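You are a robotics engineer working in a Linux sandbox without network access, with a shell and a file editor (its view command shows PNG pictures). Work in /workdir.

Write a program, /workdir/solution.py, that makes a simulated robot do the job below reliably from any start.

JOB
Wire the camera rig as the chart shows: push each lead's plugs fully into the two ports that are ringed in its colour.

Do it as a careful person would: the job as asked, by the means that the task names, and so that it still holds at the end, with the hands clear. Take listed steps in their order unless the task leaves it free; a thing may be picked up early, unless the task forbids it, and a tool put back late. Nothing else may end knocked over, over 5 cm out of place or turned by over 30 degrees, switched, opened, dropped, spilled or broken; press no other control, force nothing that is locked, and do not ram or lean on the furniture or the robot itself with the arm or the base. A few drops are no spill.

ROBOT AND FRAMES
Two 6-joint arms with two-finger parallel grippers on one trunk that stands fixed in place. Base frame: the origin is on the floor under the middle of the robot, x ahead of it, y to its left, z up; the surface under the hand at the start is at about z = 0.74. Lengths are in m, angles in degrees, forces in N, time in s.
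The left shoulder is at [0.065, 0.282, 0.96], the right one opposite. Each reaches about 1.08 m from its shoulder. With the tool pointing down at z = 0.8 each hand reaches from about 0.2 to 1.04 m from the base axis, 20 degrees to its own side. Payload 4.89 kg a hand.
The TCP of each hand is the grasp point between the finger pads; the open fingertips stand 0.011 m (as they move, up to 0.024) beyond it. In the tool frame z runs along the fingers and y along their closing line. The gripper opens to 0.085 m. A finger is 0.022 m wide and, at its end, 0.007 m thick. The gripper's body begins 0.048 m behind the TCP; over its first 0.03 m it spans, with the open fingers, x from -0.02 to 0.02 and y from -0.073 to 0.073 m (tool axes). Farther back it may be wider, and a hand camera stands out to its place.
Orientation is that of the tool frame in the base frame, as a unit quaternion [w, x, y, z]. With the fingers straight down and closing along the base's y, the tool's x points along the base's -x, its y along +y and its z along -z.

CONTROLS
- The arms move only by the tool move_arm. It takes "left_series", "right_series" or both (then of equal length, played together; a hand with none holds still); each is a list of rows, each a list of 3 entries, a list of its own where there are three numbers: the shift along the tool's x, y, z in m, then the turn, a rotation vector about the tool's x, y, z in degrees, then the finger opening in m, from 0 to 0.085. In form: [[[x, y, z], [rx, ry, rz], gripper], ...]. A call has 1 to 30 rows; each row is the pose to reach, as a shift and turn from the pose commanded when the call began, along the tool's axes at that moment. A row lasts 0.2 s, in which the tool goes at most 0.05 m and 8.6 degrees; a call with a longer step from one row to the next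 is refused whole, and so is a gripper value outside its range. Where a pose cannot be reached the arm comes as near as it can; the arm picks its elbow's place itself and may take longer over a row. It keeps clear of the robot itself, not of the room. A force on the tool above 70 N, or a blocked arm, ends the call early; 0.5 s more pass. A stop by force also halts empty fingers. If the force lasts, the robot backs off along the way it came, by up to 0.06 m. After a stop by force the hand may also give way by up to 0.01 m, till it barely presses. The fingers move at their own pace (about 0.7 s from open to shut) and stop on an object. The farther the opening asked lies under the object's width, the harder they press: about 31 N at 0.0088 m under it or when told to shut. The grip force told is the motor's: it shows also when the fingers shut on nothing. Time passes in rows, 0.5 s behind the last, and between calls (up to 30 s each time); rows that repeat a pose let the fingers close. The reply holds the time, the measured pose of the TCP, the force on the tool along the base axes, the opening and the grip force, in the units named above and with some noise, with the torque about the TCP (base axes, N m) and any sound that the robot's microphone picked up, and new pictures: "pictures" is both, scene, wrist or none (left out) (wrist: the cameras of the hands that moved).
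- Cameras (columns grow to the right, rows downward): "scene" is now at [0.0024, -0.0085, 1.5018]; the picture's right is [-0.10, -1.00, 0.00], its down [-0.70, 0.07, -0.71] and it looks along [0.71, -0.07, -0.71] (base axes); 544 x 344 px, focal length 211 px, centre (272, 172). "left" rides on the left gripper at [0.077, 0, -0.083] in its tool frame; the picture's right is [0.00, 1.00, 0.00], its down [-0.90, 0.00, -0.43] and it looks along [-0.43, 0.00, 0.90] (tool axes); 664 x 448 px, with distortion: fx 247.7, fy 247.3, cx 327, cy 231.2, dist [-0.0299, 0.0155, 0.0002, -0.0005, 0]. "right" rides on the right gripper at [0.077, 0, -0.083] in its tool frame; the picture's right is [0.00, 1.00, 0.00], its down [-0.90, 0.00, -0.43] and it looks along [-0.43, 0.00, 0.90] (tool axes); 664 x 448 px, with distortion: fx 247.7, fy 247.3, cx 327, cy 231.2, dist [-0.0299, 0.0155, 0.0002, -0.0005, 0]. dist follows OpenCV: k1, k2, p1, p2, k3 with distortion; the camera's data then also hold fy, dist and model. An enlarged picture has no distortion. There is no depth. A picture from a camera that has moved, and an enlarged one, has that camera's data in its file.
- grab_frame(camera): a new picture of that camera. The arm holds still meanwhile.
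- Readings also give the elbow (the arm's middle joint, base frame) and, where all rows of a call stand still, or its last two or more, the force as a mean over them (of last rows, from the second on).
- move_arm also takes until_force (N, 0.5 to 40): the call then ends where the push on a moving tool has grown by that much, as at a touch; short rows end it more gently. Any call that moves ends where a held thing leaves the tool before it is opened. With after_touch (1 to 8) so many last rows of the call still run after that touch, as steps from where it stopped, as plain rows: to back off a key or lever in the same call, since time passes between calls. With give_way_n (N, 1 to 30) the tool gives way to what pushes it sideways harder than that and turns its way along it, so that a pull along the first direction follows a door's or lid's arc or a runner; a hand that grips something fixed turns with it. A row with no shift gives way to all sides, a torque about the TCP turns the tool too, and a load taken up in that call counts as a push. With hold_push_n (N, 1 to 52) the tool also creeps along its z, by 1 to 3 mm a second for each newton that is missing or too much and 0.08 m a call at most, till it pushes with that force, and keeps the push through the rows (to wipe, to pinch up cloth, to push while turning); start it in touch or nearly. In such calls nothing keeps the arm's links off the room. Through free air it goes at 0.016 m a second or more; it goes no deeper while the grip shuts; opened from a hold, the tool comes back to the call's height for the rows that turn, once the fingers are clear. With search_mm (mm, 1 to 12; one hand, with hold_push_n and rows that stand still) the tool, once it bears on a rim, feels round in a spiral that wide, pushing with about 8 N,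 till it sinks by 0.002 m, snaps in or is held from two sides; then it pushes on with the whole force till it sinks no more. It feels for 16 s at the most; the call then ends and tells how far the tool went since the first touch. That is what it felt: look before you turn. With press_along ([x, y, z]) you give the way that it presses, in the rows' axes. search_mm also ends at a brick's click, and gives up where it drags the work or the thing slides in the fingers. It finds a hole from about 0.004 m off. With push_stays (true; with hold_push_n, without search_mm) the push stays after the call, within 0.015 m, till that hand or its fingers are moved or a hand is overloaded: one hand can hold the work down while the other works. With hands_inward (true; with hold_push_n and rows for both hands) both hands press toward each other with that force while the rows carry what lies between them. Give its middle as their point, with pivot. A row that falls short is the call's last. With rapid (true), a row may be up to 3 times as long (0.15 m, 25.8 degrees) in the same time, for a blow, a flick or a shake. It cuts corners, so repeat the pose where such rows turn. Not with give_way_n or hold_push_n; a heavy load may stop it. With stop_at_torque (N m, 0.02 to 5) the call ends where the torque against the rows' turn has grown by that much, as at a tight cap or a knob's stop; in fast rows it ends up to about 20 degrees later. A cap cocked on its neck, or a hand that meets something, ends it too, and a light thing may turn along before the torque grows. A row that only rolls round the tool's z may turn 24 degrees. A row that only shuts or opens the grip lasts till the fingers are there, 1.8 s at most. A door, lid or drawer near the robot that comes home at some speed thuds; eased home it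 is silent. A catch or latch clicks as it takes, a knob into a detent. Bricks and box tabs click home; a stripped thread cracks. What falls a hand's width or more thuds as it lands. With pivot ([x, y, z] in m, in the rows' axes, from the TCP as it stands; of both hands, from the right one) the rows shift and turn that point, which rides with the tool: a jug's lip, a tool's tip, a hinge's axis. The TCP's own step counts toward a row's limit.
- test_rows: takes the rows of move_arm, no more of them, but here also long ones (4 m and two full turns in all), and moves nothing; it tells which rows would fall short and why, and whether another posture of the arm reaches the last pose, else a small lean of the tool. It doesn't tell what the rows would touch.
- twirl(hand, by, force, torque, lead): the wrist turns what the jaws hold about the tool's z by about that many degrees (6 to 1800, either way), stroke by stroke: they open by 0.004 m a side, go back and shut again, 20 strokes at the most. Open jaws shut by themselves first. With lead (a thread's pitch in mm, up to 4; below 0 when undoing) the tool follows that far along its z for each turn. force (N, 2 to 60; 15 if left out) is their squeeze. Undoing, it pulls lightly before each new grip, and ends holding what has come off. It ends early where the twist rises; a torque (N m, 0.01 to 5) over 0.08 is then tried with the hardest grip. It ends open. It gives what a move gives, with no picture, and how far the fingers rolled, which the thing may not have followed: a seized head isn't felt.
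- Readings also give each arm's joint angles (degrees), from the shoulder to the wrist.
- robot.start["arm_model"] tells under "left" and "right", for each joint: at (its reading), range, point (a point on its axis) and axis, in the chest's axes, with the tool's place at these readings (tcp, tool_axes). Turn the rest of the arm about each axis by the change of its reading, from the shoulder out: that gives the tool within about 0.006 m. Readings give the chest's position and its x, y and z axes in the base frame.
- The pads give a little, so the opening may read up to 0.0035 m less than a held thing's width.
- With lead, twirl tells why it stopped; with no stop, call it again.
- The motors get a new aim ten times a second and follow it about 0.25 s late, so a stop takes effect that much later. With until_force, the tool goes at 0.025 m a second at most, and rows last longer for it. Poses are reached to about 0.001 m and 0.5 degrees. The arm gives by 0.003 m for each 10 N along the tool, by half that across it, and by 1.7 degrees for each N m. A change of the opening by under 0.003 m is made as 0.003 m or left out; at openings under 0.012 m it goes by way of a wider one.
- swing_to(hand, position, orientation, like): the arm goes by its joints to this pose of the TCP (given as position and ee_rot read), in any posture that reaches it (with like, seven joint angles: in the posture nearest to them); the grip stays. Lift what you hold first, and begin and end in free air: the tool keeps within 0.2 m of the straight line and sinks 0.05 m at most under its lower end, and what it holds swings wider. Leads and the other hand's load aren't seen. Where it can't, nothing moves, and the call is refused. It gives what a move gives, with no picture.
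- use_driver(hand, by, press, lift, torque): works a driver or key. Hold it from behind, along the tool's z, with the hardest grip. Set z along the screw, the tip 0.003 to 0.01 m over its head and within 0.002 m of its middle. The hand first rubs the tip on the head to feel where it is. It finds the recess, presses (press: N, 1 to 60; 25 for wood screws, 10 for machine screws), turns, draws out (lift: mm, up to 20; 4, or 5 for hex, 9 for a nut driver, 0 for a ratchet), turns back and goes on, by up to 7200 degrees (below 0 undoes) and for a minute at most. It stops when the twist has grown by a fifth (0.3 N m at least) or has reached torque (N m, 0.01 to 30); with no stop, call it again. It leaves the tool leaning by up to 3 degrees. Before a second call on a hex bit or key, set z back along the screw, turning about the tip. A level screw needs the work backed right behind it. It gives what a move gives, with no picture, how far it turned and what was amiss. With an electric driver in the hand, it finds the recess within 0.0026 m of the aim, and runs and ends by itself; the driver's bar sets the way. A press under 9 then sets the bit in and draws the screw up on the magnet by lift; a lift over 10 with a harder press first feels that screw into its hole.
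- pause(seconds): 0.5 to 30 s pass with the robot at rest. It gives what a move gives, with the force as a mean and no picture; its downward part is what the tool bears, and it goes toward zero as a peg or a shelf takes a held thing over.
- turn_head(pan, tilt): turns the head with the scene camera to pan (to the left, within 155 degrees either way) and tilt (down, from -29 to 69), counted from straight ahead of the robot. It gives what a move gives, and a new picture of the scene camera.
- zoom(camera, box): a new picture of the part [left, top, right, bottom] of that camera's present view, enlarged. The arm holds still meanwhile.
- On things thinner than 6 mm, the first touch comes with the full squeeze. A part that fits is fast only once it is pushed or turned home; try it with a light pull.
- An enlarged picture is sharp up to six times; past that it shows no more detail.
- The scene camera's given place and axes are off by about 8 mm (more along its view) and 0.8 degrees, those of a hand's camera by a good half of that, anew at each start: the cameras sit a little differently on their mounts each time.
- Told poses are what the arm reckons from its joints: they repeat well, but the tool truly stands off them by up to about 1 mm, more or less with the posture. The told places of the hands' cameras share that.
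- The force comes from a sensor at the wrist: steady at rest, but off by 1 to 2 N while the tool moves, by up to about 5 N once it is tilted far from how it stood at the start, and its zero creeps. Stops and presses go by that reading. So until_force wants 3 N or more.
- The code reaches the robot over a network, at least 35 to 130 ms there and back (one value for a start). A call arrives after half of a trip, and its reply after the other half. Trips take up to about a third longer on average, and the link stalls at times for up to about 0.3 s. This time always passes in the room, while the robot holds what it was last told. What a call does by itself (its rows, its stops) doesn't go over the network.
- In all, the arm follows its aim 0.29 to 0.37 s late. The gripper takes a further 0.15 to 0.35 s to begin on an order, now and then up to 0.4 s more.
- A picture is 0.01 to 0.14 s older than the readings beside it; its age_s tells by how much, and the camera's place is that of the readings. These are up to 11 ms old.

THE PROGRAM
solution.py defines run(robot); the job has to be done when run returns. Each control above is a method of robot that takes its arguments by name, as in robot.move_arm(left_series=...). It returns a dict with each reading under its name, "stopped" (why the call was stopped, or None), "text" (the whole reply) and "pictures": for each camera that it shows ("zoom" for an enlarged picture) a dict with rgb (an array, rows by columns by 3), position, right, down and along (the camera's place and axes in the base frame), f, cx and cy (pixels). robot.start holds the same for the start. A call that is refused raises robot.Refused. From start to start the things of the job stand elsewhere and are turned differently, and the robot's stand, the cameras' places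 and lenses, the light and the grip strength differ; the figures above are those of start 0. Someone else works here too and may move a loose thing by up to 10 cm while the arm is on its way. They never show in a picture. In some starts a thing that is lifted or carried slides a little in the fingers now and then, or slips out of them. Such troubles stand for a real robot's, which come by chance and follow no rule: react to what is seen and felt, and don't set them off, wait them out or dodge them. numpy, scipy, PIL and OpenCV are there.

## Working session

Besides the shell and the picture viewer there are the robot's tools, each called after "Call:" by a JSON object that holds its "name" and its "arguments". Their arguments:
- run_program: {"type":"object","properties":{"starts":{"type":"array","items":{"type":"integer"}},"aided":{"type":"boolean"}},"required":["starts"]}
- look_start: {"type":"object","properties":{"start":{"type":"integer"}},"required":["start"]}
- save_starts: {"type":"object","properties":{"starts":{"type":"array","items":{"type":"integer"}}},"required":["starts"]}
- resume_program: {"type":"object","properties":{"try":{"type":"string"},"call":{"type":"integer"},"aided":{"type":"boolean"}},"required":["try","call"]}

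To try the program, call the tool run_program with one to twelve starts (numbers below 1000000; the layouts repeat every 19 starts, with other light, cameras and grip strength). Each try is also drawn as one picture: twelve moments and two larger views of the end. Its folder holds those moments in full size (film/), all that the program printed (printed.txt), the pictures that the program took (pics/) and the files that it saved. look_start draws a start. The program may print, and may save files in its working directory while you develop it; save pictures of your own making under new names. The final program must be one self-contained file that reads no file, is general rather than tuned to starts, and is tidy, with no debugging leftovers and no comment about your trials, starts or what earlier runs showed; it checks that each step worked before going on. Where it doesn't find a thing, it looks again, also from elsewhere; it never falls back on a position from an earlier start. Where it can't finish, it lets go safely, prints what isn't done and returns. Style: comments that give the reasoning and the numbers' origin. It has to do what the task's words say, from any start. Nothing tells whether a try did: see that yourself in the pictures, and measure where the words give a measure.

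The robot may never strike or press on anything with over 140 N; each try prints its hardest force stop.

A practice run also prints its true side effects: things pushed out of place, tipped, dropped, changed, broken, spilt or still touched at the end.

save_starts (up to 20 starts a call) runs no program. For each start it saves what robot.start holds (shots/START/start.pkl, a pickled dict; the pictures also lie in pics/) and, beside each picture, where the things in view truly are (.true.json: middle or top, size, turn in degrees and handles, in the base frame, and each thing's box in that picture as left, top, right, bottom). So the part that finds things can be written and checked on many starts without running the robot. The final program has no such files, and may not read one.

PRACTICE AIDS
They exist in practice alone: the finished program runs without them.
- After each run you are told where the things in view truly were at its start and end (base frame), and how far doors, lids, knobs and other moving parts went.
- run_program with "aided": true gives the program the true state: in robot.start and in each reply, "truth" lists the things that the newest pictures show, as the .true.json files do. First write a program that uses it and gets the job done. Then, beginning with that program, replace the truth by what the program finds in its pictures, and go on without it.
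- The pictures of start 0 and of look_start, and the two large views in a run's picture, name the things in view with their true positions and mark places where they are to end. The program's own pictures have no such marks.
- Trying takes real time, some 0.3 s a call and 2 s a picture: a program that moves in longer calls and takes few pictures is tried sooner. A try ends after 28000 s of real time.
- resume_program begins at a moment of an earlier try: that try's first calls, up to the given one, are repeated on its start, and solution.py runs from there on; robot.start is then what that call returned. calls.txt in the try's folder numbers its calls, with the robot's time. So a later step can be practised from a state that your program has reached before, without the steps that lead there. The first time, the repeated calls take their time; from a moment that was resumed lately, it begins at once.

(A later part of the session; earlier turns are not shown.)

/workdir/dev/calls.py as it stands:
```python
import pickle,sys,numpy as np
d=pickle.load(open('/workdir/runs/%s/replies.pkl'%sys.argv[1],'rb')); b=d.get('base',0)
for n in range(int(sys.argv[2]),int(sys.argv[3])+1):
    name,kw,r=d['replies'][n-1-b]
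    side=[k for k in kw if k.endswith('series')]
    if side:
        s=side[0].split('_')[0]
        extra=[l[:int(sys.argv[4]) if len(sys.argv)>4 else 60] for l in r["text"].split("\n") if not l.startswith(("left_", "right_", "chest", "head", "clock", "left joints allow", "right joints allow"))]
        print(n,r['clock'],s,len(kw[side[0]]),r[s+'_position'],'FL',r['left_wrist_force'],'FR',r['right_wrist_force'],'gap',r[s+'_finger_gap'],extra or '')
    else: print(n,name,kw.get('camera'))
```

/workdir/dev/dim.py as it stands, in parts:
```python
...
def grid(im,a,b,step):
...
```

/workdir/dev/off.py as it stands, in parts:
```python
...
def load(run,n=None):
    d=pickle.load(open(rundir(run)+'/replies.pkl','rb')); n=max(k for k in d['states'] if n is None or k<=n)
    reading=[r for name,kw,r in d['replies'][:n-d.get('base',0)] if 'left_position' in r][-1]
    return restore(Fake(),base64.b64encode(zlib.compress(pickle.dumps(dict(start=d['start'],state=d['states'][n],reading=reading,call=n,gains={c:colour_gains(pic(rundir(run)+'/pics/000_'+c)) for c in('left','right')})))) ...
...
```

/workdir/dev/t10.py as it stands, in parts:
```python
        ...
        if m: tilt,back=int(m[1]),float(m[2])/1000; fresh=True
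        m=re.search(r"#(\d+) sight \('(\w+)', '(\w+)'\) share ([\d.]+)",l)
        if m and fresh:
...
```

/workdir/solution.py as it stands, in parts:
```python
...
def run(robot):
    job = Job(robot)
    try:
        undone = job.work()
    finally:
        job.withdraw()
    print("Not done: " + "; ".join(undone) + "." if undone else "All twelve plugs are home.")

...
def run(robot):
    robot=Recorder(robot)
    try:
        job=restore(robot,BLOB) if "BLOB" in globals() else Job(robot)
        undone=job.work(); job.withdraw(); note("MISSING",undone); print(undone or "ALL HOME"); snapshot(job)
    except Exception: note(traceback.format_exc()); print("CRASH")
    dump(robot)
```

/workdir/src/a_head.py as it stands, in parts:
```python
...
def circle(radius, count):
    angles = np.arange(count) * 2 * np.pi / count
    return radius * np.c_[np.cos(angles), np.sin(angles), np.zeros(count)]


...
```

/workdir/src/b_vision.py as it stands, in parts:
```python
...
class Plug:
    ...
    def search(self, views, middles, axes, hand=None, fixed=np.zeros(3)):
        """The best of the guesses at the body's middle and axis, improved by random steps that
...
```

```bash
cd /workdir && awk '{t=$1+0; if (t>380) print}' runs/028_start2044/log.txt | grep -v "register\|push left" | cut -c1-220 | head -150
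```

```text
 383.5 #274 sight ('blue', 'hub') share 1.00 moved in hand [ 0.2  0.2 -0.2] [-0.   1.4 -0. ] y 0.2 spare 5.2
 391.7 #280    call left 3  ['heard: snap'] F [-1.8 -2.3  9.5] gap 0.016
 395.4 #283 DONE ('blue', 'hub')
 399.8 #287 lying yellow left mid [0.6998 0.2513 0.75  ] rig [ 42. 307.] tail -45 pitch -24 roll 5 share 0.94
 399.8 #287 ready grasp tilt 50 back 20.0 spare 5.1 depth 0.00
 402.4 #289 lying2 yellow mid [0.6994 0.2511 0.7516] rig [ 42. 307.] tail -36 pitch -0 roll 0 share 0.96
 402.4 #289 any grasp (0, 14, np.float64(0.0)) least depth 0.00
 402.4 #289 spot mid [ 0.5947 -0.0889  0.7495] rig [-100.  -20.] tail 22 pitch -0 roll 0 15
 407.8 #292    call left 5 stopped in row 5 (left hand): the force on the tool changed by as much [] F [-1.5 -1.2  0.3] gap 0.0185
 407.8 #292 descent short -2.6 miss [ 0.1  0.4 -2.6] z 5.0 [-1.5 -1.2  0.3]
 421.3 #298    call left 6 stopped in row 6 (left hand): the force on the tool changed by as much [] F [-1.  -1.2  1.2] gap 0.0116
 421.3 #298 put down short 1.9
 426.5 #303 lying yellow left mid [ 0.6076 -0.074   0.7575] rig [-85.  -7.] tail -120 pitch 34 roll 0 share 0.35
 426.5 #304 lying yellow left mid [0.7166 0.023  0.7134] rig [34. 78.] tail 55 pitch 15 roll 2 share 0.26
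 426.5 #305 lying yellow left mid [0.7949 0.05   0.7244] rig [114.  96.] tail -142 pitch 53 roll 14 share 0.26
 429.2 #308 lying yellow left mid [ 0.5975 -0.089   0.7478] rig [-97. -20.] tail 45 pitch -11 roll 0 share 1.00
 429.2 #308 ready grasp tilt 50 back 20.0 spare 5.1 depth 0.00
 432.0 #310 lying2 yellow mid [ 0.5977 -0.0885  0.7482] rig [-97. -20.] tail 45 pitch -13 roll 1 share 1.00
 432.0 #310 ready grasp tilt 50 back 20.0 spare 5.1 depth 0.00
 436.6 #313    call left 5 stopped in row 5 (left hand): the force on the tool changed by as much [] F [-1.1 -0.7  3.2] gap 0.0189
 436.6 #313 descent short 0.2 miss [0.4 0.1 0.2] z 5.8 [-1.1 -0.7  3.2]
 440.1 #317 find 7.0 [-1.   0.1  0. ]
 450.6 #323 sight ('yellow', 'hub') share 1.00 moved in hand [ 1.  -0.1 -0.8] [-0.  -0.7 -0. ] y -0.1 spare 5.5
 468.2 #338 sight ('yellow', 'hub') share 0.98 moved in hand [-0.2 -0.  -5.1] [-0.  -1.4 -0. ] y -0.1 spare 0.8
 488.5 #355 sight ('yellow', 'hub') share 0.72 moved in hand [ 0.4  0.1 -2.6] [0.  1.4 0. ] y 0.0 spare -2.1
 490.5 #358 sight ('yellow', 'hub') share 1.72 moved in hand [ 0.2  0.1 -2.6] [-0.   0.2  0. ] y 0.0 spare -1.9
 490.5 #358 SETBACK the hub's yellow plug as the plug is held, the hand cannot bring it to the port
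 499.3 #361 put down short 0.1
 507.5 #366 find 8.9 [0.1 1.  0. ]
 510.4 #369 lying yellow left mid [ 0.6045 -0.0744  0.7572] rig [-89.  -8.] tail -19 pitch 23 roll 2 share 0.91
 510.4 #369 any grasp (-20, 14, np.float64(0.0)) least depth 0.00
 513.2 #371 lying2 yellow mid [ 0.6047 -0.0834  0.7501] rig [-90. -16.] tail 33 pitch -16 roll 1 share 0.96
 513.2 #371 any grasp (20, 24, np.float64(0.28)) least depth 0.28
 513.2 #371 spot mid [0.6234 0.1961 0.7495] rig [-40. 259.] tail -27 pitch -0 roll 0 15
 519.2 #374 descent short -3.2 miss [-0.3 -0.  -3.2] z 7.4 [-0.7 -0.5  1.5]
 529.5 #379    call left 6 stopped in row 6 (left hand): the force on the tool changed by as much [] F [-0.4 -0.5  2.9] gap 0.012
 529.5 #379 put down short 5.4
 533.9 #384 lying yellow left mid [0.6238 0.1937 0.7495] rig [-40. 257.] tail -48 pitch -23 roll 1 share 0.94
 533.9 #384 ready grasp tilt 50 back 20.0 spare 5.1 depth 0.00
 536.5 #386 lying2 yellow mid [0.6238 0.1943 0.7507] rig [-40. 257.] tail -47 pitch -3 roll 0 share 0.96
 536.5 #386 ready grasp tilt 50 back 20.0 spare 5.1 depth 0.00
 541.3 #389 descent short -2.3 miss [-0.2 -0.1 -2.3] z 4.7 [-1.  -0.5  4.3]
 544.8 #393 find 9.5 [-1.1 -0.9  0. ]
 563.3 #399 sight ('yellow', 'hub') share 1.00 moved in hand [ 0.7  0.3 -1.3] [ 0.   3.5 -0. ] y 0.3 spare 3.2
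 582.2 #415 sight ('yellow', 'hub') share 1.00 moved in hand [ 0.2 -0.4 -5.5] [ 0.   1.3 -0. ] y -0.1 spare -2.5
 582.2 #415 SETBACK the hub's yellow plug as the plug is held, the hand cannot bring it to the port
 593.1 #418    call left 6 stopped in row 6 (left hand): the force on the tool changed by as much [] F [-1.5 -1.4  2.9] gap 0.0116
 593.1 #418 put down short 4.1
 600.9 #423 find 9.2 [0.1 1.  0. ]
 603.8 #426 lying yellow left mid [0.6863 0.1493 0.7195] rig [ 18. 206.] tail -166 pitch 23 roll 1 share 0.10
 603.8 #427 lying yellow left mid [0.6224 0.1917 0.7511] rig [-41. 255.] tail -54 pitch -3 roll 0 share 1.00
 603.8 #427 ready grasp tilt 50 back 20.0 spare 5.1 depth 0.00
 607.0 #429 lying2 yellow mid [0.6222 0.1917 0.7514] rig [-42. 255.] tail -54 pitch -0 roll 0 share 1.00
 607.0 #429 ready grasp tilt 50 back 20.0 spare 5.1 depth 0.00
 611.5 #432 descent short -2.4 miss [-0.   0.7 -2.4] z 5.1 [-1.1 -0.8  3.1]
 615.1 #436 find 9.5 [-1.1 -0.9  0. ]
 633.4 #442 sight ('yellow', 'hub') share 0.97 moved in hand [-1.1  0.  -0.5] [ 0.   0.5 -0. ] y 0.0 spare 4.0
 652.2 #458 sight ('yellow', 'hub') share 0.92 moved in hand [ 0.4 -0.  -6. ] [0. 2. 0.] y 0.0 spare -2.4
 652.2 #458 SETBACK the hub's yellow plug as the plug is held, the hand cannot bring it to the port
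 663.1 #461    call left 6 stopped in row 6 (left hand): the force on the tool changed by as much [] F [-0.6 -1.3  2.8] gap 0.0116
 663.1 #461 put down short 3.2
 670.9 #466 find 9.3 [1.1 0.9 0. ]
 673.8 #469 lying yellow left mid [0.679  0.163  0.7499] rig [ 11. 220.] tail -16 pitch 50 roll 10 share 0.13
 673.8 #470 lying yellow left mid [0.6199 0.1901 0.7516] rig [-45. 254.] tail -53 pitch -3 roll 0 share 1.00
 673.8 #470 ready grasp tilt 50 back 20.0 spare 5.1 depth 0.00
 677.0 #472 lying2 yellow mid [0.62   0.19   0.7516] rig [-45. 253.] tail -53 pitch -1 roll 0 share 1.00
 677.0 #472 ready grasp tilt 50 back 20.0 spare 5.1 depth 0.00
 681.7 #475 descent short -2.6 miss [-0.1 -0.  -2.6] z 5.1 [-0.5 -1.6  4.1]
 685.3 #479 find 9.6 [-2.1 -0.8  0. ]
 703.5 #485 sight ('yellow', 'hub') share 1.00 moved in hand [-0.7 -0.1 -0.6] [0. 1. 0.] y -0.1 spare 4.6
 722.4 #501 sight ('yellow', 'hub') share 0.92 moved in hand [ 0.  -0.2 -6.8] [-0.   0.7 -0. ] y -0.3 spare -2.3
 722.4 #501 SETBACK the hub's yellow plug as the plug is held, the hand cannot bring it to the port
 733.3 #504    call left 6 stopped in row 6 (left hand): the force on the tool changed by as much [] F [-1.1 -1.3  3.5] gap 0.0116
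 733.3 #504 put down short 2.8
 741.0 #509 find 9.3 [0.1 1.  0. ]
 743.8 #512 lying orange right mid [ 0.7311 -0.3476  0.7494] rig [   7. -293.] tail 41 pitch -4 roll 0 share 1.00
 743.8 #512 ready grasp tilt 45 back 21.0 spare 5.4 depth 0.00
 746.6 #514 lying2 orange mid [ 0.7308 -0.3481  0.7498] rig [   6. -294.] tail 41 pitch -2 roll 0 share 1.00
 746.6 #514 ready grasp tilt 45 back 21.0 spare 5.4 depth 0.00
 751.1 #517 descent short -1.3 miss [ 0.6 -0.9 -1.3] z 4.8 [-0.1  0.8  2.9]
 755.1 #521 find 9.3 [0. 0. 0.]
 774.7 #527 sight ('orange', 'hub') share 0.97 moved in hand [ 0.7 -0.4 -1.1] [-0.   2.2  0. ] y -0.4 spare 3.7
 784.2 #534    call right 3  ['heard: snap'] F [ 2.6 -1.3  9.7] gap 0.012
 788.0 #537 DONE ('orange', 'hub')
 793.3 #541 lying purple left mid [0.6885 0.1889 0.7491] rig [ 24. 245.] tail -31 pitch -7 roll 0 share 1.00
 793.3 #541 ready grasp tilt 45 back 21.0 spare 5.4 depth 0.00
 795.9 #543 lying2 purple mid [0.6872 0.1891 0.7502] rig [ 23. 246.] tail -31 pitch -4 roll 0 share 0.79
 795.9 #543 ready grasp tilt 45 back 21.0 spare 5.4 depth 0.00
 800.6 #546    call left 5 stopped in row 5 (left hand): the force on the tool changed by as much [] F [-0.6 -0.2  3.1] gap 0.0189
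 800.6 #546 descent short -2.3 miss [-0.9  0.  -2.3] z 4.6 [-0.6 -0.2  3.1]
 804.1 #550 find 9.0 [-1.   0.1  0. ]
 826.3 #556 sight ('purple', 'hub') share 1.00 moved in hand [ 1.2  0.2 -0.8] [0.  1.4 0. ] y 0.2 spare 3.8
 834.5 #562    call left 3  ['heard: snap'] F [-1.2 -4.8  9.4] gap 0.012
 838.5 #565 DONE ('purple', 'hub')
 844.4 #569 lying red right mid [ 0.7145 -0.2825  0.7486] rig [  -2. -226.] tail 37 pitch -10 roll 0 share 1.00
 844.4 #569 ready grasp tilt 50 back 20.0 spare 5.1 depth 0.00
 847.0 #571 lying2 red mid [ 0.7138 -0.2835  0.7502] rig [  -3. -227.] tail 37 pitch -6 roll 0 share 1.00
 847.0 #571 ready grasp tilt 50 back 20.0 spare 5.1 depth 0.00
 851.7 #574    call right 5 stopped in row 5 (right hand): the force on the tool changed by as muc [] F [-1.2  0.3  0.5] gap 0.0185
 851.7 #574 descent short -1.8 miss [ 0.7 -0.8 -1.8] z 5.0 [-1.2  0.3  0.5]
 855.2 #578 find 9.2 [0. 0. 0.]
 869.2 #584 sight ('red', 'hub') share 0.97 moved in hand [ 0.9 -0.4 -1.2] [-0.   1.9 -0. ] y -0.4 spare 3.4
 878.6 #591    call right 3  ['heard: snap'] F [ 2.9 -0.9 14.7] gap 0.012
 882.1 #594 DONE ('red', 'hub')
 887.1 #597 find 9.1 [0. 0. 0.]
 889.9 #599 find 9.3 [0. 0. 0.]
 894.9 #602 find 9.2 [ 0.9 -1.1  0. ]
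 897.7 #604 find 9.2 [0.1 1.  0. ]
 897.7 #604 standing ('green', 'hub') out 0.7 share 2.55 of 4
 897.7 #604 standing ('blue', 'device') out -0.3 share 2.55 of 4
 897.7 #604 standing ('red', 'device') out -0.2 share 2.54 of 4
 897.7 #604 standing ('orange', 'device') out 0.1 share 2.21 of 4
 897.7 #604 standing ('blue', 'hub') out 0.1 share 2.58 of 4
 897.7 #604 standing ('purple', 'device') out -0.1 share 2.83 of 4
 897.7 #604 standing ('yellow', 'device') out 0.1 share 2.40 of 4
 897.7 #604 standing ('red', 'hub') out -0.4 share 2.99 of 4
 897.7 #604 standing ('orange', 'hub') out -0.1 share 2.83 of 4
 897.7 #604 standing ('green', 'device') out -0.3 share 2.55 of 4
 897.7 #604 standing ('purple', 'hub') out 0.2 share 2.66 of 4
 905.7 #607 find 8.8 [ 1.  -0.1  0. ]
 909.9 #609 find 5.9 [0.1 1.  0. ]
 915.4 #612 find 9.5 [ 0.9 -1.1  0. ]
 919.6 #614 find 6.5 [-1.9  1.2  0. ]
 919.6 #614 standing ('green', 'hub') out 0.7 share 4.12 of 8
 924.8 #617 find 9.1 [ 1.  -0.1  0. ]
 927.6 #619 find 9.4 [0. 0. 0.]
 932.6 #622 find 9.1 [0. 0. 0.]
 935.4 #624 find 9.2 [-1.   0.1  0. ]
 935.4 #624 standing ('green', 'hub') out 0.6 share 2.61 of 4
 935.4 #624 DONE ('green', 'hub')
 940.5 #628 lying yellow left mid [0.6464 0.1858 0.7505] rig [-18. 247.] tail -68 pitch -5 roll 0 share 1.00
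 940.5 #628 ready grasp tilt 50 back 20.0 spare 5.1 depth 0.00
 943.7 #630 lying2 yellow mid [0.646  0.1866 0.7524] rig [-18. 248.] tail -67 pitch -3 roll 0 share 1.00
 943.7 #630 ready grasp tilt 50 back 20.0 spare 5.1 depth 0.00
 948.3 #633    call left 5 stopped in row 5 (left hand): the force on the tool changed by as much [] F [-0.3 -0.9  2.9] gap 0.0192
 948.3 #633 descent short -0.7 miss [ 0.7 -0.3 -0.7] z 8.1 [-0.3 -0.9  2.9]
 951.8 #637 find 9.0 [-1.   0.1  0. ]
 969.9 #643 sight ('yellow', 'hub') share 1.00 moved in hand [-0.6  0.4 -0.9] [-0.  1. -0.] y 0.4 spare 4.8
 987.4 #658 sight ('yellow', 'hub') share 0.95 moved in hand [ 0.3 -0.4 -5.2] [-0.   1.4  0. ] y 0.0 spare -0.7
 987.4 #658 SETBACK the hub's yellow plug as the plug is held, the hand cannot bring it to the port
 997.9 #661    call left 6 stopped in row 4 (left hand): the force on the tool changed by as much [] F [-1.2 -1.1  1.9] gap 0.0116
 997.9 #661 put down short 15.6
1005.9 #666 find 9.2 [0.1 1.  0. ]
1008.7 #669 lying yellow left mid [0.6461 0.1836 0.7503] rig [-19. 244.] tail -74 pitch -5 roll 0 share 0.99
1008.7 #669 ready grasp tilt 50 back 20.0 spare 5.1 depth 0.00
1012.1 #671 lying2 yellow mid [0.6452 0.184  0.7523] rig [-20. 245.] tail -74 pitch -3 roll 1 share 1.00
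1012.1 #671 ready grasp tilt 50 back 20.0 spare 5.1 depth 0.00
1016.1 #674    call left 6 stopped in row 3 (left hand): the force on the tool changed by as much [] F [-0.6 -0.6  8.1] gap 0.0192
1017.3 #675    call left 6 stopped in row 3 (left hand): the force on the tool changed by as much [] F [-1.6  0.1  8. ] gap 0.0192
1017.3 #675 descent short 21.2 miss [ 4.4 -2.1 21.2] z 29.9 [-1.6  0.1  8. ]
```

```bash
cd /workdir && awk '{t=$1+0; if (t>1010) print}' runs/028_start2044/log.txt | grep -v "register" | cut -c1-220 | head -120; awk '{t=$1+0; if (t>440 && t<492) print}' runs/028_start2044/log.txt | grep -v register | cut -c1-200
```

```text
1012.1 #671 lying2 yellow mid [0.6452 0.184  0.7523] rig [-20. 245.] tail -74 pitch -3 roll 1 share 1.00
1012.1 #671 ready grasp tilt 50 back 20.0 spare 5.1 depth 0.00
1016.1 #674    call left 6 stopped in row 3 (left hand): the force on the tool changed by as much [] F [-0.6 -0.6  8.1] gap 0.0192
1017.3 #675    call left 6 stopped in row 3 (left hand): the force on the tool changed by as much [] F [-1.6  0.1  8. ] gap 0.0192
1017.3 #675 descent short 21.2 miss [ 4.4 -2.1 21.2] z 29.9 [-1.6  0.1  8. ]
1018.6 #676 SETBACK the hub's yellow plug the fingers met something over the plug
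1022.7 #679 find 9.1 [-1.   0.1  0. ]
1025.5 #682 lying yellow left mid [0.6459 0.1837 0.7501] rig [-19. 244.] tail -74 pitch -5 roll 0 share 1.00
1025.5 #682 any grasp (0, 14, np.float64(0.0)) least depth 0.00
1028.7 #684 lying2 yellow mid [0.6455 0.1843 0.7505] rig [-19. 245.] tail -74 pitch -5 roll 0 share 1.00
1028.7 #684 any grasp (0, 14, np.float64(0.0)) least depth 0.00
1028.7 #684 spot mid [0.6234 0.1961 0.7495] rig [-40. 259.] tail -27 pitch -0 roll 0 15
1033.5 #687    call left 5 stopped in row 5 (left hand): the force on the tool changed by as much [] F [-0.7 -0.8  2.1] gap 0.0189
1033.5 #687 descent short -0.6 miss [ 0.5 -0.6 -0.6] z 5.1 [-0.7 -0.8  2.1]
1041.8 #692    call left 6 stopped in row 6 (left hand): the force on the tool changed by as much [] F [-1.2 -0.6  1.1] gap 0.0116
1041.8 #692 put down short 4.1
1046.0 #697 lying yellow left mid [0.6252 0.1926 0.7502] rig [-39. 256.] tail -71 pitch -3 roll 0 share 1.00
1046.0 #697 ready grasp tilt 50 back 20.0 spare 5.1 depth 0.00
1049.4 #699 lying2 yellow mid [0.6251 0.1931 0.7517] rig [-39. 256.] tail -71 pitch -1 roll 0 share 1.00
1049.4 #699 ready grasp tilt 50 back 20.0 spare 5.1 depth 0.00
1052.6 #701    call left 3  ['heard: pop'] F [-0.9 -1.7  2.1] gap 0.0196
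1054.4 #702    call left 5 stopped in row 5 (left hand): the force on the tool changed by as much [] F [-1.6 -1.2  3. ] gap 0.0196
1054.4 #702 descent short -0.6 miss [ 0.5  0.1 -0.6] z 7.2 [-1.6 -1.2  3. ]
1058.2 #706 find 8.7 [-1.1 -0.9  0. ]
1076.5 #712 sight ('yellow', 'hub') share 0.98 moved in hand [-0.6 -0.1 -0.6] [-0.   0.7 -0. ] y -0.1 spare 4.3
1079.7 #714   push left 15.7 off [-0.04 -0.19] F [0. 0. 0.] turn 0.44 
1080.9 #715   push left 11.9 off [-0.16 -0.66] F [-0.2  0.3  0.2] turn 0.37 
1082.2 #716   push left 9.7 off [-0.35 -0.19] F [-0.2 -1.5  4.8] turn 0.35 
1083.4 #717   push left 6.4 off [0.42 0.14] F [-0.5 -1.6  4.9] turn 0.22 
1084.7 #718   push left 5.3 off [ 0.36 -0.15] F [-1.1  0.   9.5] turn 0.65 
1085.9 #719   push left 4.0 off [ 0.17 -0.09] F [ 0.9  1.4 14.4] turn 0.49 
1087.2 #720   push left 2.2 off [0.22 0.61] F [ 0.7  1.9 17.8] turn 0.36 
1088.4 #721   push left -1.3 off [0.23 0.31] F [ 0.5  2.  18.6] turn 0.22 
1089.7 #722   push left -3.9 off [0.32 0.1 ] F [ 1.1  0.4 21.4] turn 0.43 
1095.3 #728 sight ('yellow', 'hub') share 0.89 moved in hand [ 0.2 -0.1 -6.4] [ 0.   1.5 -0. ] y -0.1 spare -2.4
1095.3 #728 SETBACK the hub's yellow plug as the plug is held, the hand cannot bring it to the port
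1106.5 #731    call left 6 stopped in row 6 (left hand): the force on the tool changed by as much [] F [-1.4 -1.5  2.5] gap 0.0116
1106.5 #731 put down short 2.8
1115.7 #736 find 9.0 [ 1.  -0.1  0. ]
1118.5 #738 find 9.1 [-1.   0.1  0. ]
1123.5 #741 find 9.0 [0. 0. 0.]
1126.3 #743 find 8.9 [-1.   0.1  0. ]
1126.3 #743 standing ('green', 'hub') out 0.8 share 2.50 of 4
1126.3 #743 standing ('blue', 'device') out -0.0 share 2.98 of 4
1126.3 #743 standing ('red', 'device') out -0.2 share 2.56 of 4
1126.3 #743 standing ('orange', 'device') out 0.2 share 2.58 of 4
1126.3 #743 standing ('blue', 'hub') out -2.8 share 0.19 of 4
1126.3 #743 standing ('purple', 'device') out -0.0 share 3.08 of 4
1126.3 #743 standing ('yellow', 'device') out 0.2 share 2.45 of 4
1126.3 #743 standing ('red', 'hub') out -0.3 share 3.12 of 4
1126.3 #743 standing ('orange', 'hub') out 0.1 share 2.83 of 4
1126.3 #743 standing ('green', 'device') out -0.2 share 2.74 of 4
1126.3 #743 standing ('purple', 'hub') out 0.4 share 2.66 of 4
1134.5 #746 find 8.7 [0. 0. 0.]
1138.8 #748 find 6.2 [0. 0. 0.]
1144.1 #751 find 9.3 [ 0.9 -1.1  0. ]
1148.4 #753 find 6.4 [-1.8  2.2  0. ]
1148.4 #753 standing ('green', 'hub') out 0.9 share 3.32 of 8
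1148.4 #753 standing ('blue', 'hub') out -2.5 share 0.37 of 8
1151.9 #755 find 8.8 [ 1.  -0.1  0. ]
1154.5 #757 find 9.0 [-0.1 -1.   0. ]
1157.3 #759 find 9.1 [-0.9  1.1  0. ]
1162.2 #762 find 8.9 [-1.1 -0.9  0. ]
1165.1 #764 find 8.8 [0. 0. 0.]
1165.1 #764 standing ('green', 'hub') out 0.6 share 3.20 of 4
1165.1 #764 DONE ('green', 'hub')
1170.1 #767 find 8.9 [0. 0. 0.]
1172.9 #769 find 9.1 [-0.9  1.1  0. ]
1177.8 #772 find 8.8 [-2.1 -0.8  0. ]
1180.6 #774 find 8.8 [0. 0. 0.]
1180.6 #774 standing ('blue', 'hub') out -2.3 share 0.24 of 4
1185.9 #777 find 8.8 [ 1.  -0.1  0. ]
1190.2 #779 find 6.1 [0.1 1.  0. ]
1195.5 #782 find 9.4 [ 0.8 -2.1  0. ]
1199.8 #784 find 6.4 [-1.9  1.2  0. ]
1199.8 #784 standing ('blue', 'hub') out -2.0 share 0.41 of 8
1205.2 #788 lying blue left mid [0.6431 0.0717 0.7954] rig [-33. 134.] tail -4 pitch -51 roll 22 share 0.35
1207.9 #791 lying blue left mid [0.6519 0.051  0.8183] rig [-27. 113.] tail 29 pitch 29 roll 46 share 0.36
1207.9 #792 lying blue left mid [0.7004 0.084  0.7636] rig [ 25. 140.] tail 24 pitch 39 roll 47 share 0.36
1217.9 #799 lying blue left mid [0.6671 0.0607 0.8171] rig [-11. 120.] tail 171 pitch 35 roll 44 share 0.59
1217.9 #799 any grasp (20, 6, np.float64(0.0)) least depth 0.00
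1220.1 #801 lying2 blue mid [0.6591 0.0608 0.7866] rig [-19. 121.] tail 23 pitch -38 roll 43 share 0.20
1220.1 #801 SETBACK the hub's blue plug the plug does not lie as it was seen
1222.6 #803 find 9.0 [0.1 1.  0. ]
1225.4 #806 lying blue left mid [0.6608 0.0618 0.7929] rig [-18. 122.] tail -168 pitch 30 roll 51 share 0.76
1225.4 #806 any grasp (0, 12, np.float64(0.04)) least depth 0.00
1227.8 #808 lying2 blue mid [0.6623 0.0571 0.7869] rig [-17. 117.] tail 166 pitch 0 roll 6 share 0.71
1227.8 #808 any grasp (0, 18, np.float64(0.0)) least depth 0.00
1227.8 #808 spot mid [0.6389 0.238  0.7495] rig [-20. 299.] tail -29 pitch -0 roll 0 0
1233.6 #811    call left 5 stopped in row 5 (left hand): the force on the tool changed by as much [] F [-0.2 -0.5  3.7] gap 0.0241
1233.6 #811 descent short 1.7 miss [ 0.  -0.1  1.7] z 44.0 [-0.2 -0.5  3.7]
1245.5 #817 put down short 0.8
1252.7 #822 lying blue left mid [0.6656 0.2219 0.7612] rig [  5. 280.] tail -107 pitch 1 roll 77 share 0.92
1252.7 #822 ready grasp tilt 50 back 20.0 spare 4.9 depth 0.00
1257.0 #824 lying2 blue mid [0.6678 0.2219 0.7548] rig [  7. 280.] tail -108 pitch -0 roll 56 share 0.83
1257.0 #824 ready grasp tilt 50 back 20.0 spare 4.9 depth 0.00
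1261.9 #827 descent short -2.9 miss [ 0.4  0.2 -2.9] z 7.0 [-2.2 -2.   1.4]
1266.5 #831 SETBACK the hub's blue plug the fingers shut to 19 mm, which is not the plug's size
1270.2 #833 find 9.3 [0. 0. 0.]
1273.0 #836 lying yellow left mid [0.6265 0.1929 0.7476] rig [-37. 256.] tail -77 pitch -18 roll 1 share 0.93
1273.0 #836 ready grasp tilt 50 back 20.0 spare 5.1 depth 0.00
1276.3 #838 lying2 yellow mid [0.6251 0.1933 0.7516] rig [-39. 257.] tail -74 pitch -2 roll 0 share 0.96
1276.3 #838 ready grasp tilt 50 back 20.0 spare 5.1 depth 0.00
1281.0 #841 descent short -3.3 miss [-0.3 -0.5 -3.3] z 4.5 [-1.3 -1.3  4. ]
1284.6 #845 find 9.2 [-1.1 -0.9  0. ]
1301.2 #848 Traceback (most recent call last):
 440.1 #317 find 7.0 [-1.   0.1  0. ]
 450.6 #323 sight ('yellow', 'hub') share 1.00 moved in hand [ 1.  -0.1 -0.8] [-0.  -0.7 -0. ] y -0.1 spare 5.5
 453.8 #325   push left 14.7 off [ 0.37 -0.19] F [0. 0. 0.] turn 0.25 
 455.0 #326   push left 11.3 off [ 0.09 -0.09] F [-0.5  1.   1.5] turn 0.25 
 456.3 #327   push left 9.8 off [0.04 0.25] F [0.2 0.6 5.2] turn 0.51 
 457.5 #328   push left 5.9 off [0.04 0.02] F [0.4 0.1 7.6] turn 0.39 
 458.8 #329   push left 5.3 off [-0.13  0.3 ] F [-1.2 -0.1 10.4] turn 0.59 
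 460.1 #330   push left 3.8 off [ 0.15 -0.12] F [ 0.9 -0.1 17.1] turn 0.33 
 461.3 #331   push left 1.7 off [ 0.08 -0.74] F [-0.8  0.7 19.6] turn 0.46 
 462.6 #332   push left -2.5 off [-0.56 -0.36] F [-1.6 -1.  18.9] turn 0.35 
 468.2 #338 sight ('yellow', 'hub') share 0.98 moved in hand [-0.2 -0.  -5.1] [-0.  -1.4 -0. ] y -0.1 spare 0.8
 471.4 #340   push left 15.6 off [0.01 0.77] F [0. 0. 0.] turn 0.39 
 472.6 #341   push left 11.7 off [ 0.18 -0.36] F [0.7 0.9 1.6] turn 0.33 
 473.9 #342   push left 9.6 off [-0.1 -0.1] F [0.1 0.9 6. ] turn 0.25 
 475.2 #343   push left 6.2 off [-0.19  0.15] F [ 0.  -0.4  7.3] turn 0.47 
 476.4 #344   push left 5.1 off [-0.26 -0.31] F [-0.5 -0.4 11.7] turn 0.49 
 477.7 #345   push left 3.2 off [ 0.36 -0.34] F [-0.8 -0.5 15.2] turn 0.46 
 478.9 #346   push left 1.4 off [-0.18 -0.7 ] F [-1.9  0.3 19. ] turn 0.42 
 480.2 #347   push left -0.3 off [ 0.03 -0.11] F [ 1.2 -0.9 22.8] turn 0.62 
 481.4 #348   push left -0.4 off [ 0.01 -0.06] F [-0.4  1.8 30.9] turn 0.34 
 482.7 #349   push left -0.4 off [-0.02 -0.23] F [-1.6  1.5 37. ] turn 0.55 
 488.5 #355 sight ('yellow', 'hub') share 0.72 moved in hand [ 0.4  0.1 -2.6] [0.  1.4 0. ] y 0.0 spare -2.1
 490.5 #358 sight ('yellow', 'hub') share 1.72 moved in hand [ 0.2  0.1 -2.6] [-0.   0.2  0. ] y 0.0 spare -1.9
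 490.5 #358 SETBACK the hub's yellow plug as the plug is held, the hand cannot bring it to the port
```

View /workdir/dev/m1.png

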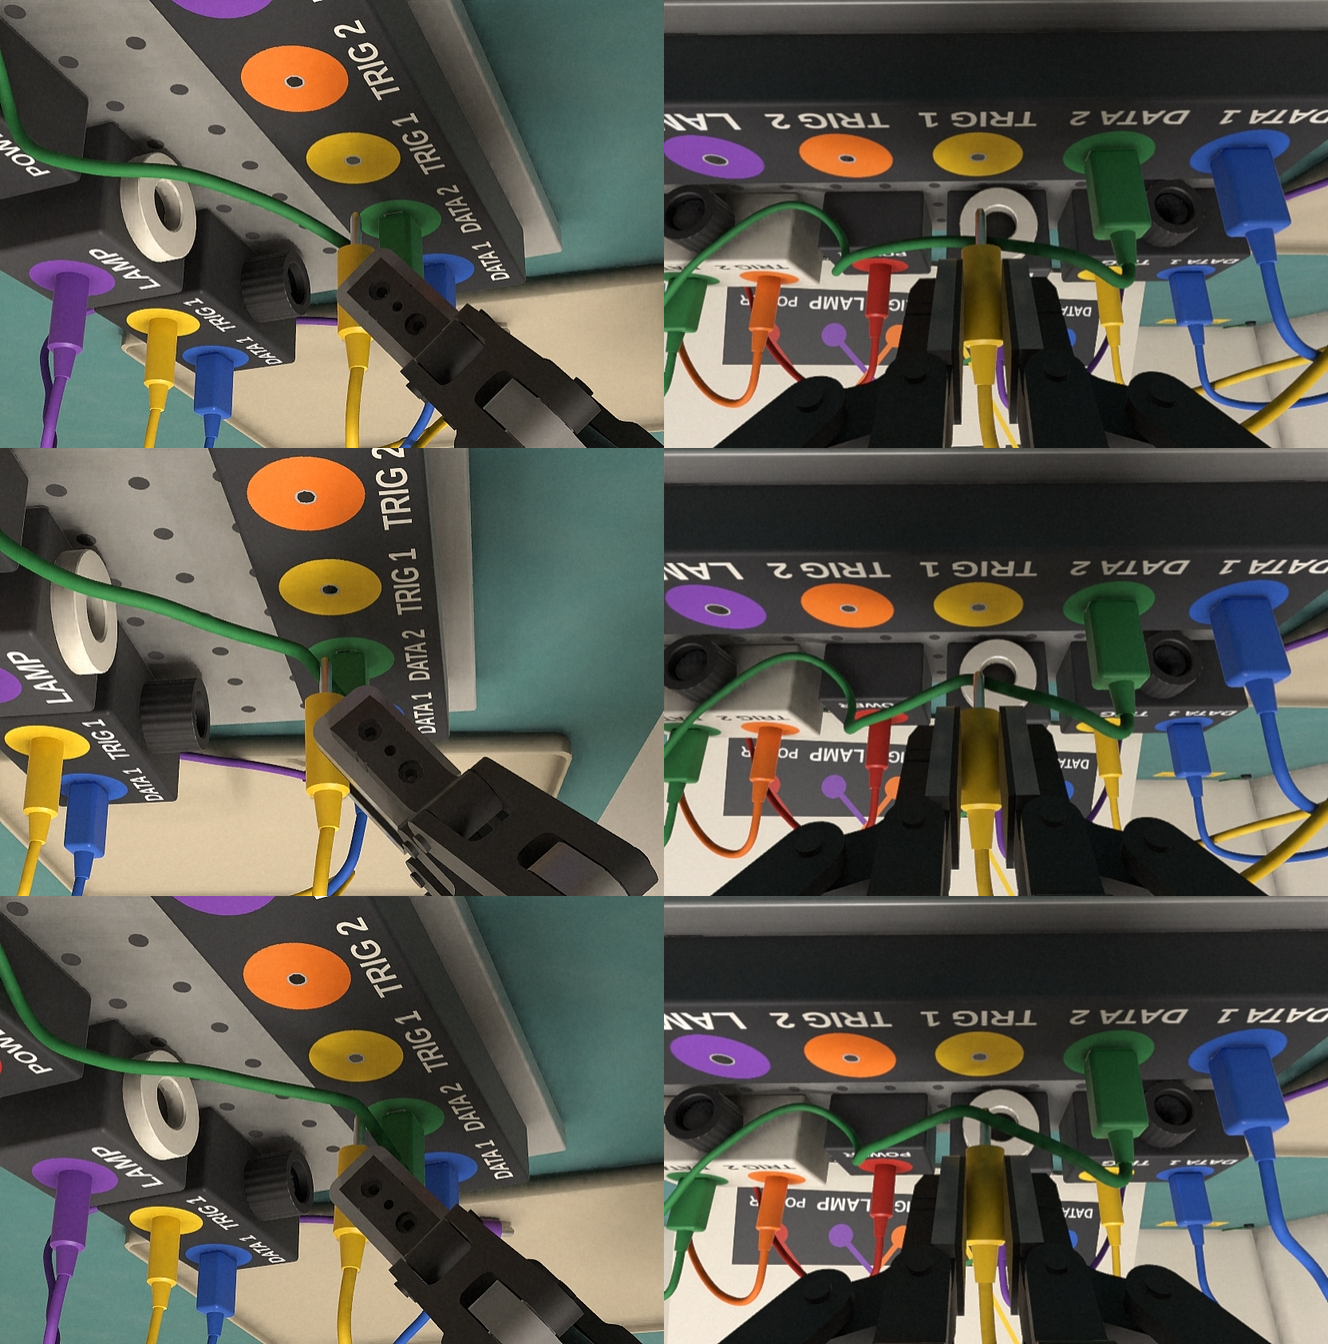

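```bash
cd /workdir && cat > dev/pushes.py <<'E'
import glob,re,sys,numpy as np
import matplotlib; matplotlib.use('Agg'); import matplotlib.pyplot as plt
fig,ax=plt.subplots(3,1,figsize=(11,12))
kind={'blue':0,'green':0,'yellow':1,'orange':1,'purple':2,'red':2}
n=0
for f in sorted(glob.glob('runs/02[2-9]_*/log.txt')+glob.glob('runs/03*/log.txt')):
    cur=[];col=None
    def flush():
        global cur,n
        if cur:
            a=np.array(cur); ok=a[-1,2]>0
            if not ok: print(f,col,a[:,:2].tolist())
            ax[kind[col]].plot(a[:,0],a[:,1],'-' if ok else 'o-',c='b' if ok else 'r',alpha=.15 if ok else .8); n+=1
        cur=[]
    for l in open(f):
        m=re.search(r"sight \('(\w+)'",l)
        if m: flush(); col=m[1]
        m=re.search(r"push left (\S+) off .* F \[(.*)\] turn \S+ ?(snap)?",l)
        if m: cur.append((float(m[1]),float(m[2].split()[2]),bool(m[3])))
        if 'DONE' in l: flush()
    flush()
for a in ax: a.grid()
print(n); plt.tight_layout(); plt.savefig('dev/m1.png',dpi=80)
E
python3 dev/pushes.py; grep -l "pop" runs/0[12]*/log.txt; python3 dev/calls.py 028_start2044 697 703 400
```

```text
runs/014_start37/log.txt
runs/021_start37/log.txt
runs/023_start2020/log.txt
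runs/028_start2044/log.txt
697 zoom left
698 1049.4 left 12 [0.6443, 0.1362, 0.8112] FL [-1.2, -2.3, 2.5] FR [0.0, -0.1, 0.4] gap 0.0396 
699 zoom left
700 1051.3 left 1 [0.6443, 0.1363, 0.8113] FL [-1.2, -2.0, 2.4] FR [-0.2, 0.1, 0.5] gap 0.0196 
701 1052.6 left 3 [0.6304, 0.1779, 0.7866] FL [-0.9, -1.7, 2.1] FR [0.1, 0.5, 0.8] gap 0.0196 ['heard: pop']
702 1054.4 left 5 [0.6309, 0.1776, 0.7703] FL [-1.6, -1.2, 3.0] FR [0.1, 0.2, 1.0] gap 0.0196 ["stopped in row 5 (left hand): the force on the tool changed by as much as was asked; the commanded pose now lies on the row's line, as far along as the tool got"]
703 1055.2 left 1 [0.6309, 0.1776, 0.7716] FL [-1.2, -1.5, 2.6] FR [0.1, 0.0, 0.7] gap 0.0196 Traceback (most recent call last):
  File "/workdir/dev/pushes.py", line 2, in <module>
    import matplotlib; matplotlib.use('Agg'); import matplotlib.pyplot as plt
    ^^^^^^^^^^^^^^^^^
ModuleNotFoundError: No module named 'matplotlib'
```

```bash
cd /workdir && cat > dev/pushes.py <<'E'
import glob,re,sys,numpy as np,cv2
im=np.full((1050,900,3),255,np.uint8)
def px(k,l,f): return (int(60+(16-l)*38),int(k*350+330-f*8.5))
for k in range(3):
    for l in range(-4,17,2): cv2.line(im,px(k,l,0),px(k,l,36),(225,)*3); cv2.putText(im,str(l),px(k,l,-1.8),0,.4,(0,0,0))
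    for f in range(0,37,4): cv2.line(im,px(k,16,f),px(k,-4,f),(225,)*3); cv2.putText(im,str(f),px(k,17,f),0,.4,(0,0,0))
kind={'blue':0,'green':0,'yellow':1,'orange':1,'purple':2,'red':2}
n=0
for f in sorted(glob.glob('runs/02[2-9]_*/log.txt')+glob.glob('runs/03*/log.txt')):
    cur=[];col=None
    def flush():
        global cur,n
        if cur:
            a=np.array(cur); ok=a[-1,2]>0
            if not ok: print(f,col,a[:,:2].tolist())
            p=[px(kind[col],*r[:2]) for r in a]; n+=1
            for q,r in zip(p,a): cv2.circle(im,q,2,((200,120,0) if not r[2] else (0,170,0)) if ok else (0,0,255),-1)
            if not ok: cv2.polylines(im,[np.array(p)],False,(0,0,255))
        cur=[]
    for l in open(f):
        m=re.search(r"sight \('(\w+)'",l)
        if m: flush(); col=m[1]
        m=re.search(r"push left (\S+) off .* F \[(.*)\] turn \S+ ?(snap)?",l)
        if m: cur.append((float(m[1]),float(m[2].split()[2]),bool(m[3])))
        if 'DONE' in l: flush()
    flush()
print(n); cv2.imwrite('dev/m1.png',im)
E
python3 dev/pushes.py | cut -c1-260; grep -h -B3 -A2 "pop" runs/014_start37/log.txt runs/021_start37/log.txt runs/023_start2020/log.txt | cut -c1-200
```

```text
runs/022_start2000/log.txt green [[9.9, 0.0], [9.1, 6.2]]
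runs/022_start2004/log.txt red [[6.0, 0.0], [5.6, 6.0], [4.9, 10.8], [4.7, 15.7], [1.8, 17.6], [-3.4, 16.4]]
runs/022_start2007/log.txt blue [[11.2, 0.0], [7.6, 1.9], [6.3, 6.9], [4.5, 11.3], [4.2, 12.6], [4.2, 12.7], [4.2, 12.7], [4.2, 12.6], [4.2, 12.9], [4.2, 12.8], [4.2, 12.7], [4.2, 12.8], [4.2, 12.7], [4.2, 12.9], [4.2, 12.5], [4.2, 12.6], [4.2, 12.6], [4.2, 12
runs/023_start2015/log.txt green [[10.0, 0.0], [9.0, 4.6], [9.0, 12.8]]
runs/023_start2015/log.txt green [[10.8, 0.0], [8.6, 4.0], [8.4, 12.7]]
runs/023_start2020/log.txt blue [[13.5, 0.0], [13.5, -0.5], [13.5, -0.3], [13.5, -0.5], [13.5, -0.2], [13.5, -0.5], [13.5, -0.5], [13.5, -0.7], [13.5, -0.4], [13.5, -0.5], [13.5, -0.4], [13.5, -0.3], [13.5, -0.7], [13.5, -0.3], [13.5, -0.2], [13.5, -0.8], [13.
runs/023_start2020/log.txt red [[1.2, 0.0], [1.1, 7.4], [-0.2, 13.0], [-0.3, 19.9], [-2.1, 24.2]]
runs/025_start2026/log.txt blue [[10.1, 0.0], [7.6, 4.1], [5.8, 9.4], [5.4, 11.0], [5.3, 11.1], [5.3, 10.9], [5.3, 10.9], [5.3, 10.7], [5.3, 10.8], [5.3, 10.7], [5.3, 10.6], [5.3, 10.6], [5.3, 10.7], [5.3, 10.5], [5.3, 10.6], [5.4, 10.5], [5.4, 10.2], [5.4, 10
runs/025_start2034/log.txt red [[2.2, 0.0], [2.2, 6.0], [0.1, 9.5], [0.0, 16.6], [-1.1, 21.0], [-3.8, 23.0]]
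runs/028_start2037/log.txt green [[10.1, 0.0], [9.7, 6.2]]
runs/028_start2039/log.txt blue [[12.8, 0.0], [12.8, -0.4]]
runs/028_start2044/log.txt yellow [[14.7, 0.0], [11.3, 1.5], [9.8, 5.2], [5.9, 7.6], [5.3, 10.4], [3.8, 17.1], [1.7, 19.6], [-2.5, 18.9]]
runs/028_start2044/log.txt yellow [[15.6, 0.0], [11.7, 1.6], [9.6, 6.0], [6.2, 7.3], [5.1, 11.7], [3.2, 15.2], [1.4, 19.0], [-0.3, 22.8], [-0.4, 30.9], [-0.4, 37.0]]
runs/028_start2044/log.txt yellow [[15.5, 0.0], [12.0, 1.5], [9.9, 4.4], [6.3, 5.7], [5.0, 11.2], [3.8, 16.9], [1.8, 19.3], [-1.2, 20.6], [-2.8, 26.7]]
runs/028_start2044/log.txt yellow [[14.8, 0.0], [11.6, 1.1], [10.0, 3.9], [6.4, 4.9], [5.2, 10.4], [4.2, 14.5], [2.3, 17.7], [-1.8, 18.4], [-3.6, 24.4]]
runs/028_start2044/log.txt yellow [[14.9, 0.0], [11.8, 2.0], [10.0, 4.9], [6.4, 5.8], [5.4, 10.3], [4.2, 15.4], [1.7, 18.6], [-1.8, 19.8], [-4.1, 24.3]]
runs/028_start2044/log.txt yellow [[15.1, 0.0], [11.9, 0.6], [9.4, 5.3], [5.9, 5.4], [5.0, 10.0], [3.8, 14.9], [1.3, 18.3], [-2.5, 18.7]]
runs/028_start2044/log.txt yellow [[15.7, 0.0], [11.9, 0.2], [9.7, 4.8], [6.4, 4.9], [5.3, 9.5], [4.0, 14.4], [2.2, 17.8], [-1.3, 18.6], [-3.9, 21.4]]
runs/028_start2045/log.txt blue [[10.8, 0.0], [7.9, 3.8], [7.9, 4.1]]
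583
 655.9 #468 lying2 yellow mid [0.7982 0.0853 0.8034] rig [18. 26.] tail 61 pitch -50 roll 1 share 0.71
 655.9 #468 any grasp None least depth 0.21
 655.9 #468 SETBACK the hub's yellow plug the hand has no clear way
 658.5 #469    call left 8  ['heard: pop'] F [-0.4 -0.1  0.3] gap 0.0848
 658.5 #471 lying yellow left mid [0.8034 0.1103 0.7912] rig [24. 51.] tail 31 pitch -14 roll 5 share 0.96
 658.5 #471 any grasp (20, 24, np.float64(0.0)) least depth 0.00
--
 783.5 #544    call left 5 stopped in row 5 (left hand): the force on the tool changed by as much [] F [-1.   0.5  1.8] gap 0.0188
 783.5 #544 descent short -1.6 miss [ 0.2  0.6 -1.6] z 4.2 [-1.   0.5  1.8]
 787.3 #548 register [11] 11 rig mm/deg [-0.07  0.82  0.01] nudges [-0.  -0.   0.  -0.7  0.4  0.5]
 792.8 #549    call left 23  ['heard: pop'] F [-0.5  1.1 -1.2] gap 0.012
 796.7 #553 register [4, 6] 10 rig mm/deg [ 0.1  -0.99 -0.03] nudges [-0.4  0.4  0.6 -0.2 -0.2  0.5  0.8 -0.3  0.2  1.4  0.7 -0.1]
 796.7 #553 sight ('purple', 'hub') share 0.40 moved in hand [ 1.8 -0.7 -0.2] [-0.  5.  0.] y -0.7 spare 4.4
--
1130.1 #818   push left -0.3 off [ 0.57 -0.2 ] F [-0.1  0.6 19.9] turn 0.63 
1131.4 #819   push left -2.1 off [ 0.42 -0.42] F [ 2.   1.3 24.2] turn 0.57 
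1135.4 #822 DONE ('yellow', 'device')
1142.2 #826    call left 9  ['heard: pop'] F [ 0.   2.1 -1.8] gap 0.0851
1146.8 #830 standing ('blue', 'device') out 0.0 share 0.00 of 0
1164.2 #840 standing ('blue', 'device') out 0.0 share 0.00 of 0
```

View /workdir/dev/m1.png

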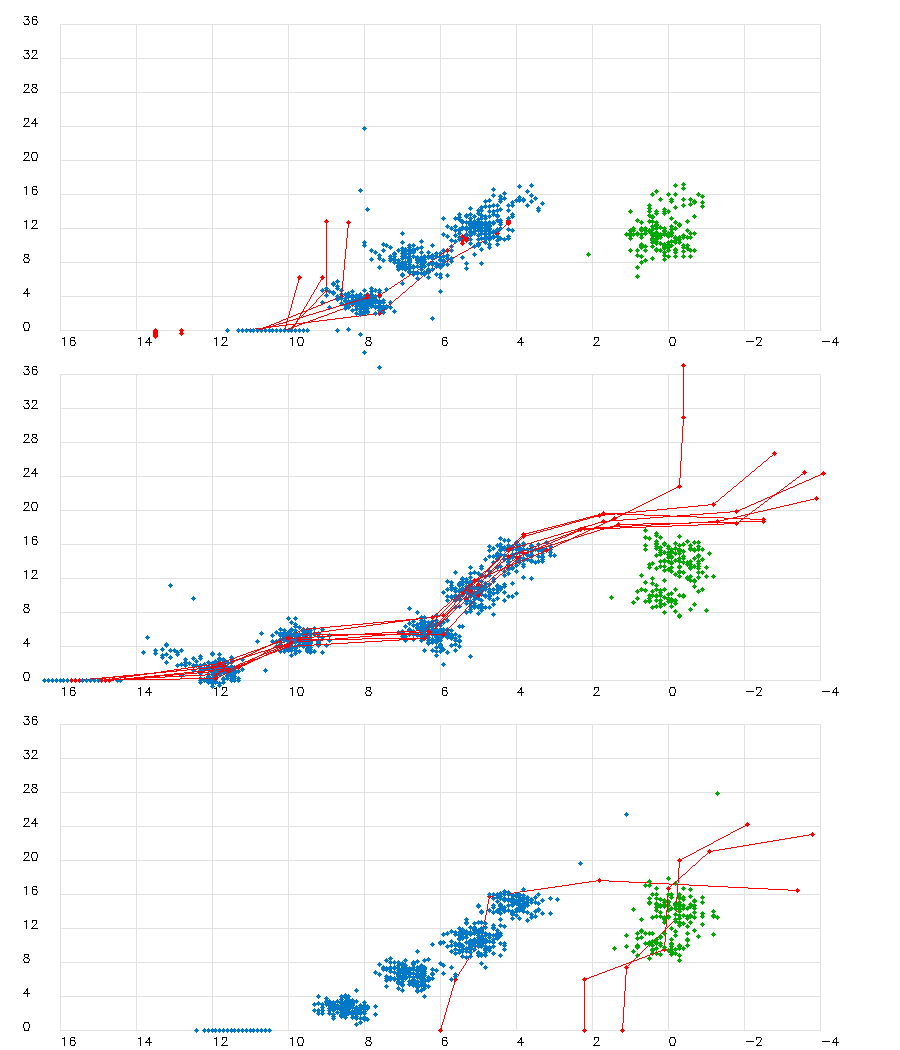

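```bash
cd /workdir && python3 - <<'E'
import pickle
d=pickle.load(open('runs/028_start2044/replies.pkl','rb'))
for c in (322,323): print(d['replies'][c-1][:2])
kw=[d['replies'][c-1][1] for c in (322,323)]
open('solution.py','w').write("def run(robot):\n"+"".join("    robot.zoom(**%r)\n"%k for k in kw))
E
cat solution.py
```

```text
('zoom', {'camera': 'right', 'box': [238, 139, 402, 250]})
('zoom', {'camera': 'left', 'box': [163, 130, 507, 362]})
def run(robot):
    robot.zoom(**{'camera': 'right', 'box': [238, 139, 402, 250]})
    robot.zoom(**{'camera': 'left', 'box': [163, 130, 507, 362]})
```

Call:
{"name": "resume_program", "arguments": {"try": "028_start2044", "call": 331}}

```text
start 2044: the program ran to its end; ended at 461 s after 2 calls; force stops 0; side effects: rig yellow lead a is still touched; picture: runs/029_start2044/film.png
truly, at the start (base frame, m): blue lead middle [0.749, 0.365, 0.746]; blue plug middle [0.632, 0.383, 0.75], turned -89.0 degrees; blue plug middle [0.632, 0.343, 0.75], turned -89.0 degrees; yellow lead middle [0.751, 0.284, 0.746]; yellow plug middle [0.631, 0.301, 0.75], turned -89.0 degrees; yellow plug middle [0.632, 0.261, 0.75], turned -89.0 degrees; purple lead middle [0.753, 0.202, 0.746]; purple plug middle [0.635, 0.219, 0.75], turned -89.0 degrees; purple plug middle [0.636, 0.179, 0.75], turned -89.0 degrees; red lead middle [0.778, -0.299, 0.746]; red plug middle [0.66, -0.28, 0.75], turned -90.0 degrees; red plug middle [0.661, -0.32, 0.75], turned -90.0 degrees; orange lead middle [0.778, -0.381, 0.746]; orange plug middle [0.658, -0.362, 0.75], turned -90.0 degrees; orange plug middle [0.659, -0.402, 0.75], turned -90.0 degrees; green lead middle [0.778, -0.464, 0.746]
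truly, at the end (base frame, m): blue lead middle [0.745, 0.14, 0.84]; blue plug middle [0.68, 0.052, 0.794], turned -83.0 degrees; blue plug middle [0.791, 0.09, 0.807], turned -83.0 degrees; yellow lead middle [0.731, 0.069, 0.843]; yellow plug middle [0.69, -0.036, 0.795], turned -96.0 degrees; yellow plug middle [0.796, 0.046, 0.804], turned -81.0 degrees; purple lead middle [0.817, 0.088, 0.792]; purple plug middle [0.689, 0.189, 0.751], turned -132.0 degrees; purple plug middle [0.802, -0.013, 0.812], turned -84.0 degrees; red lead middle [0.836, -0.174, 0.79]; red plug middle [0.809, -0.077, 0.8], turned -82.0 degrees; red plug middle [0.716, -0.282, 0.751], turned -40.0 degrees; orange lead middle [0.847, -0.232, 0.789]; orange plug middle [0.816, -0.137, 0.804], turned -82.0 degrees; green lead middle [0.758, -0.108, 0.8]; green plug middle [0.821, -0.18, 0.807], turned -85.0 degrees
```

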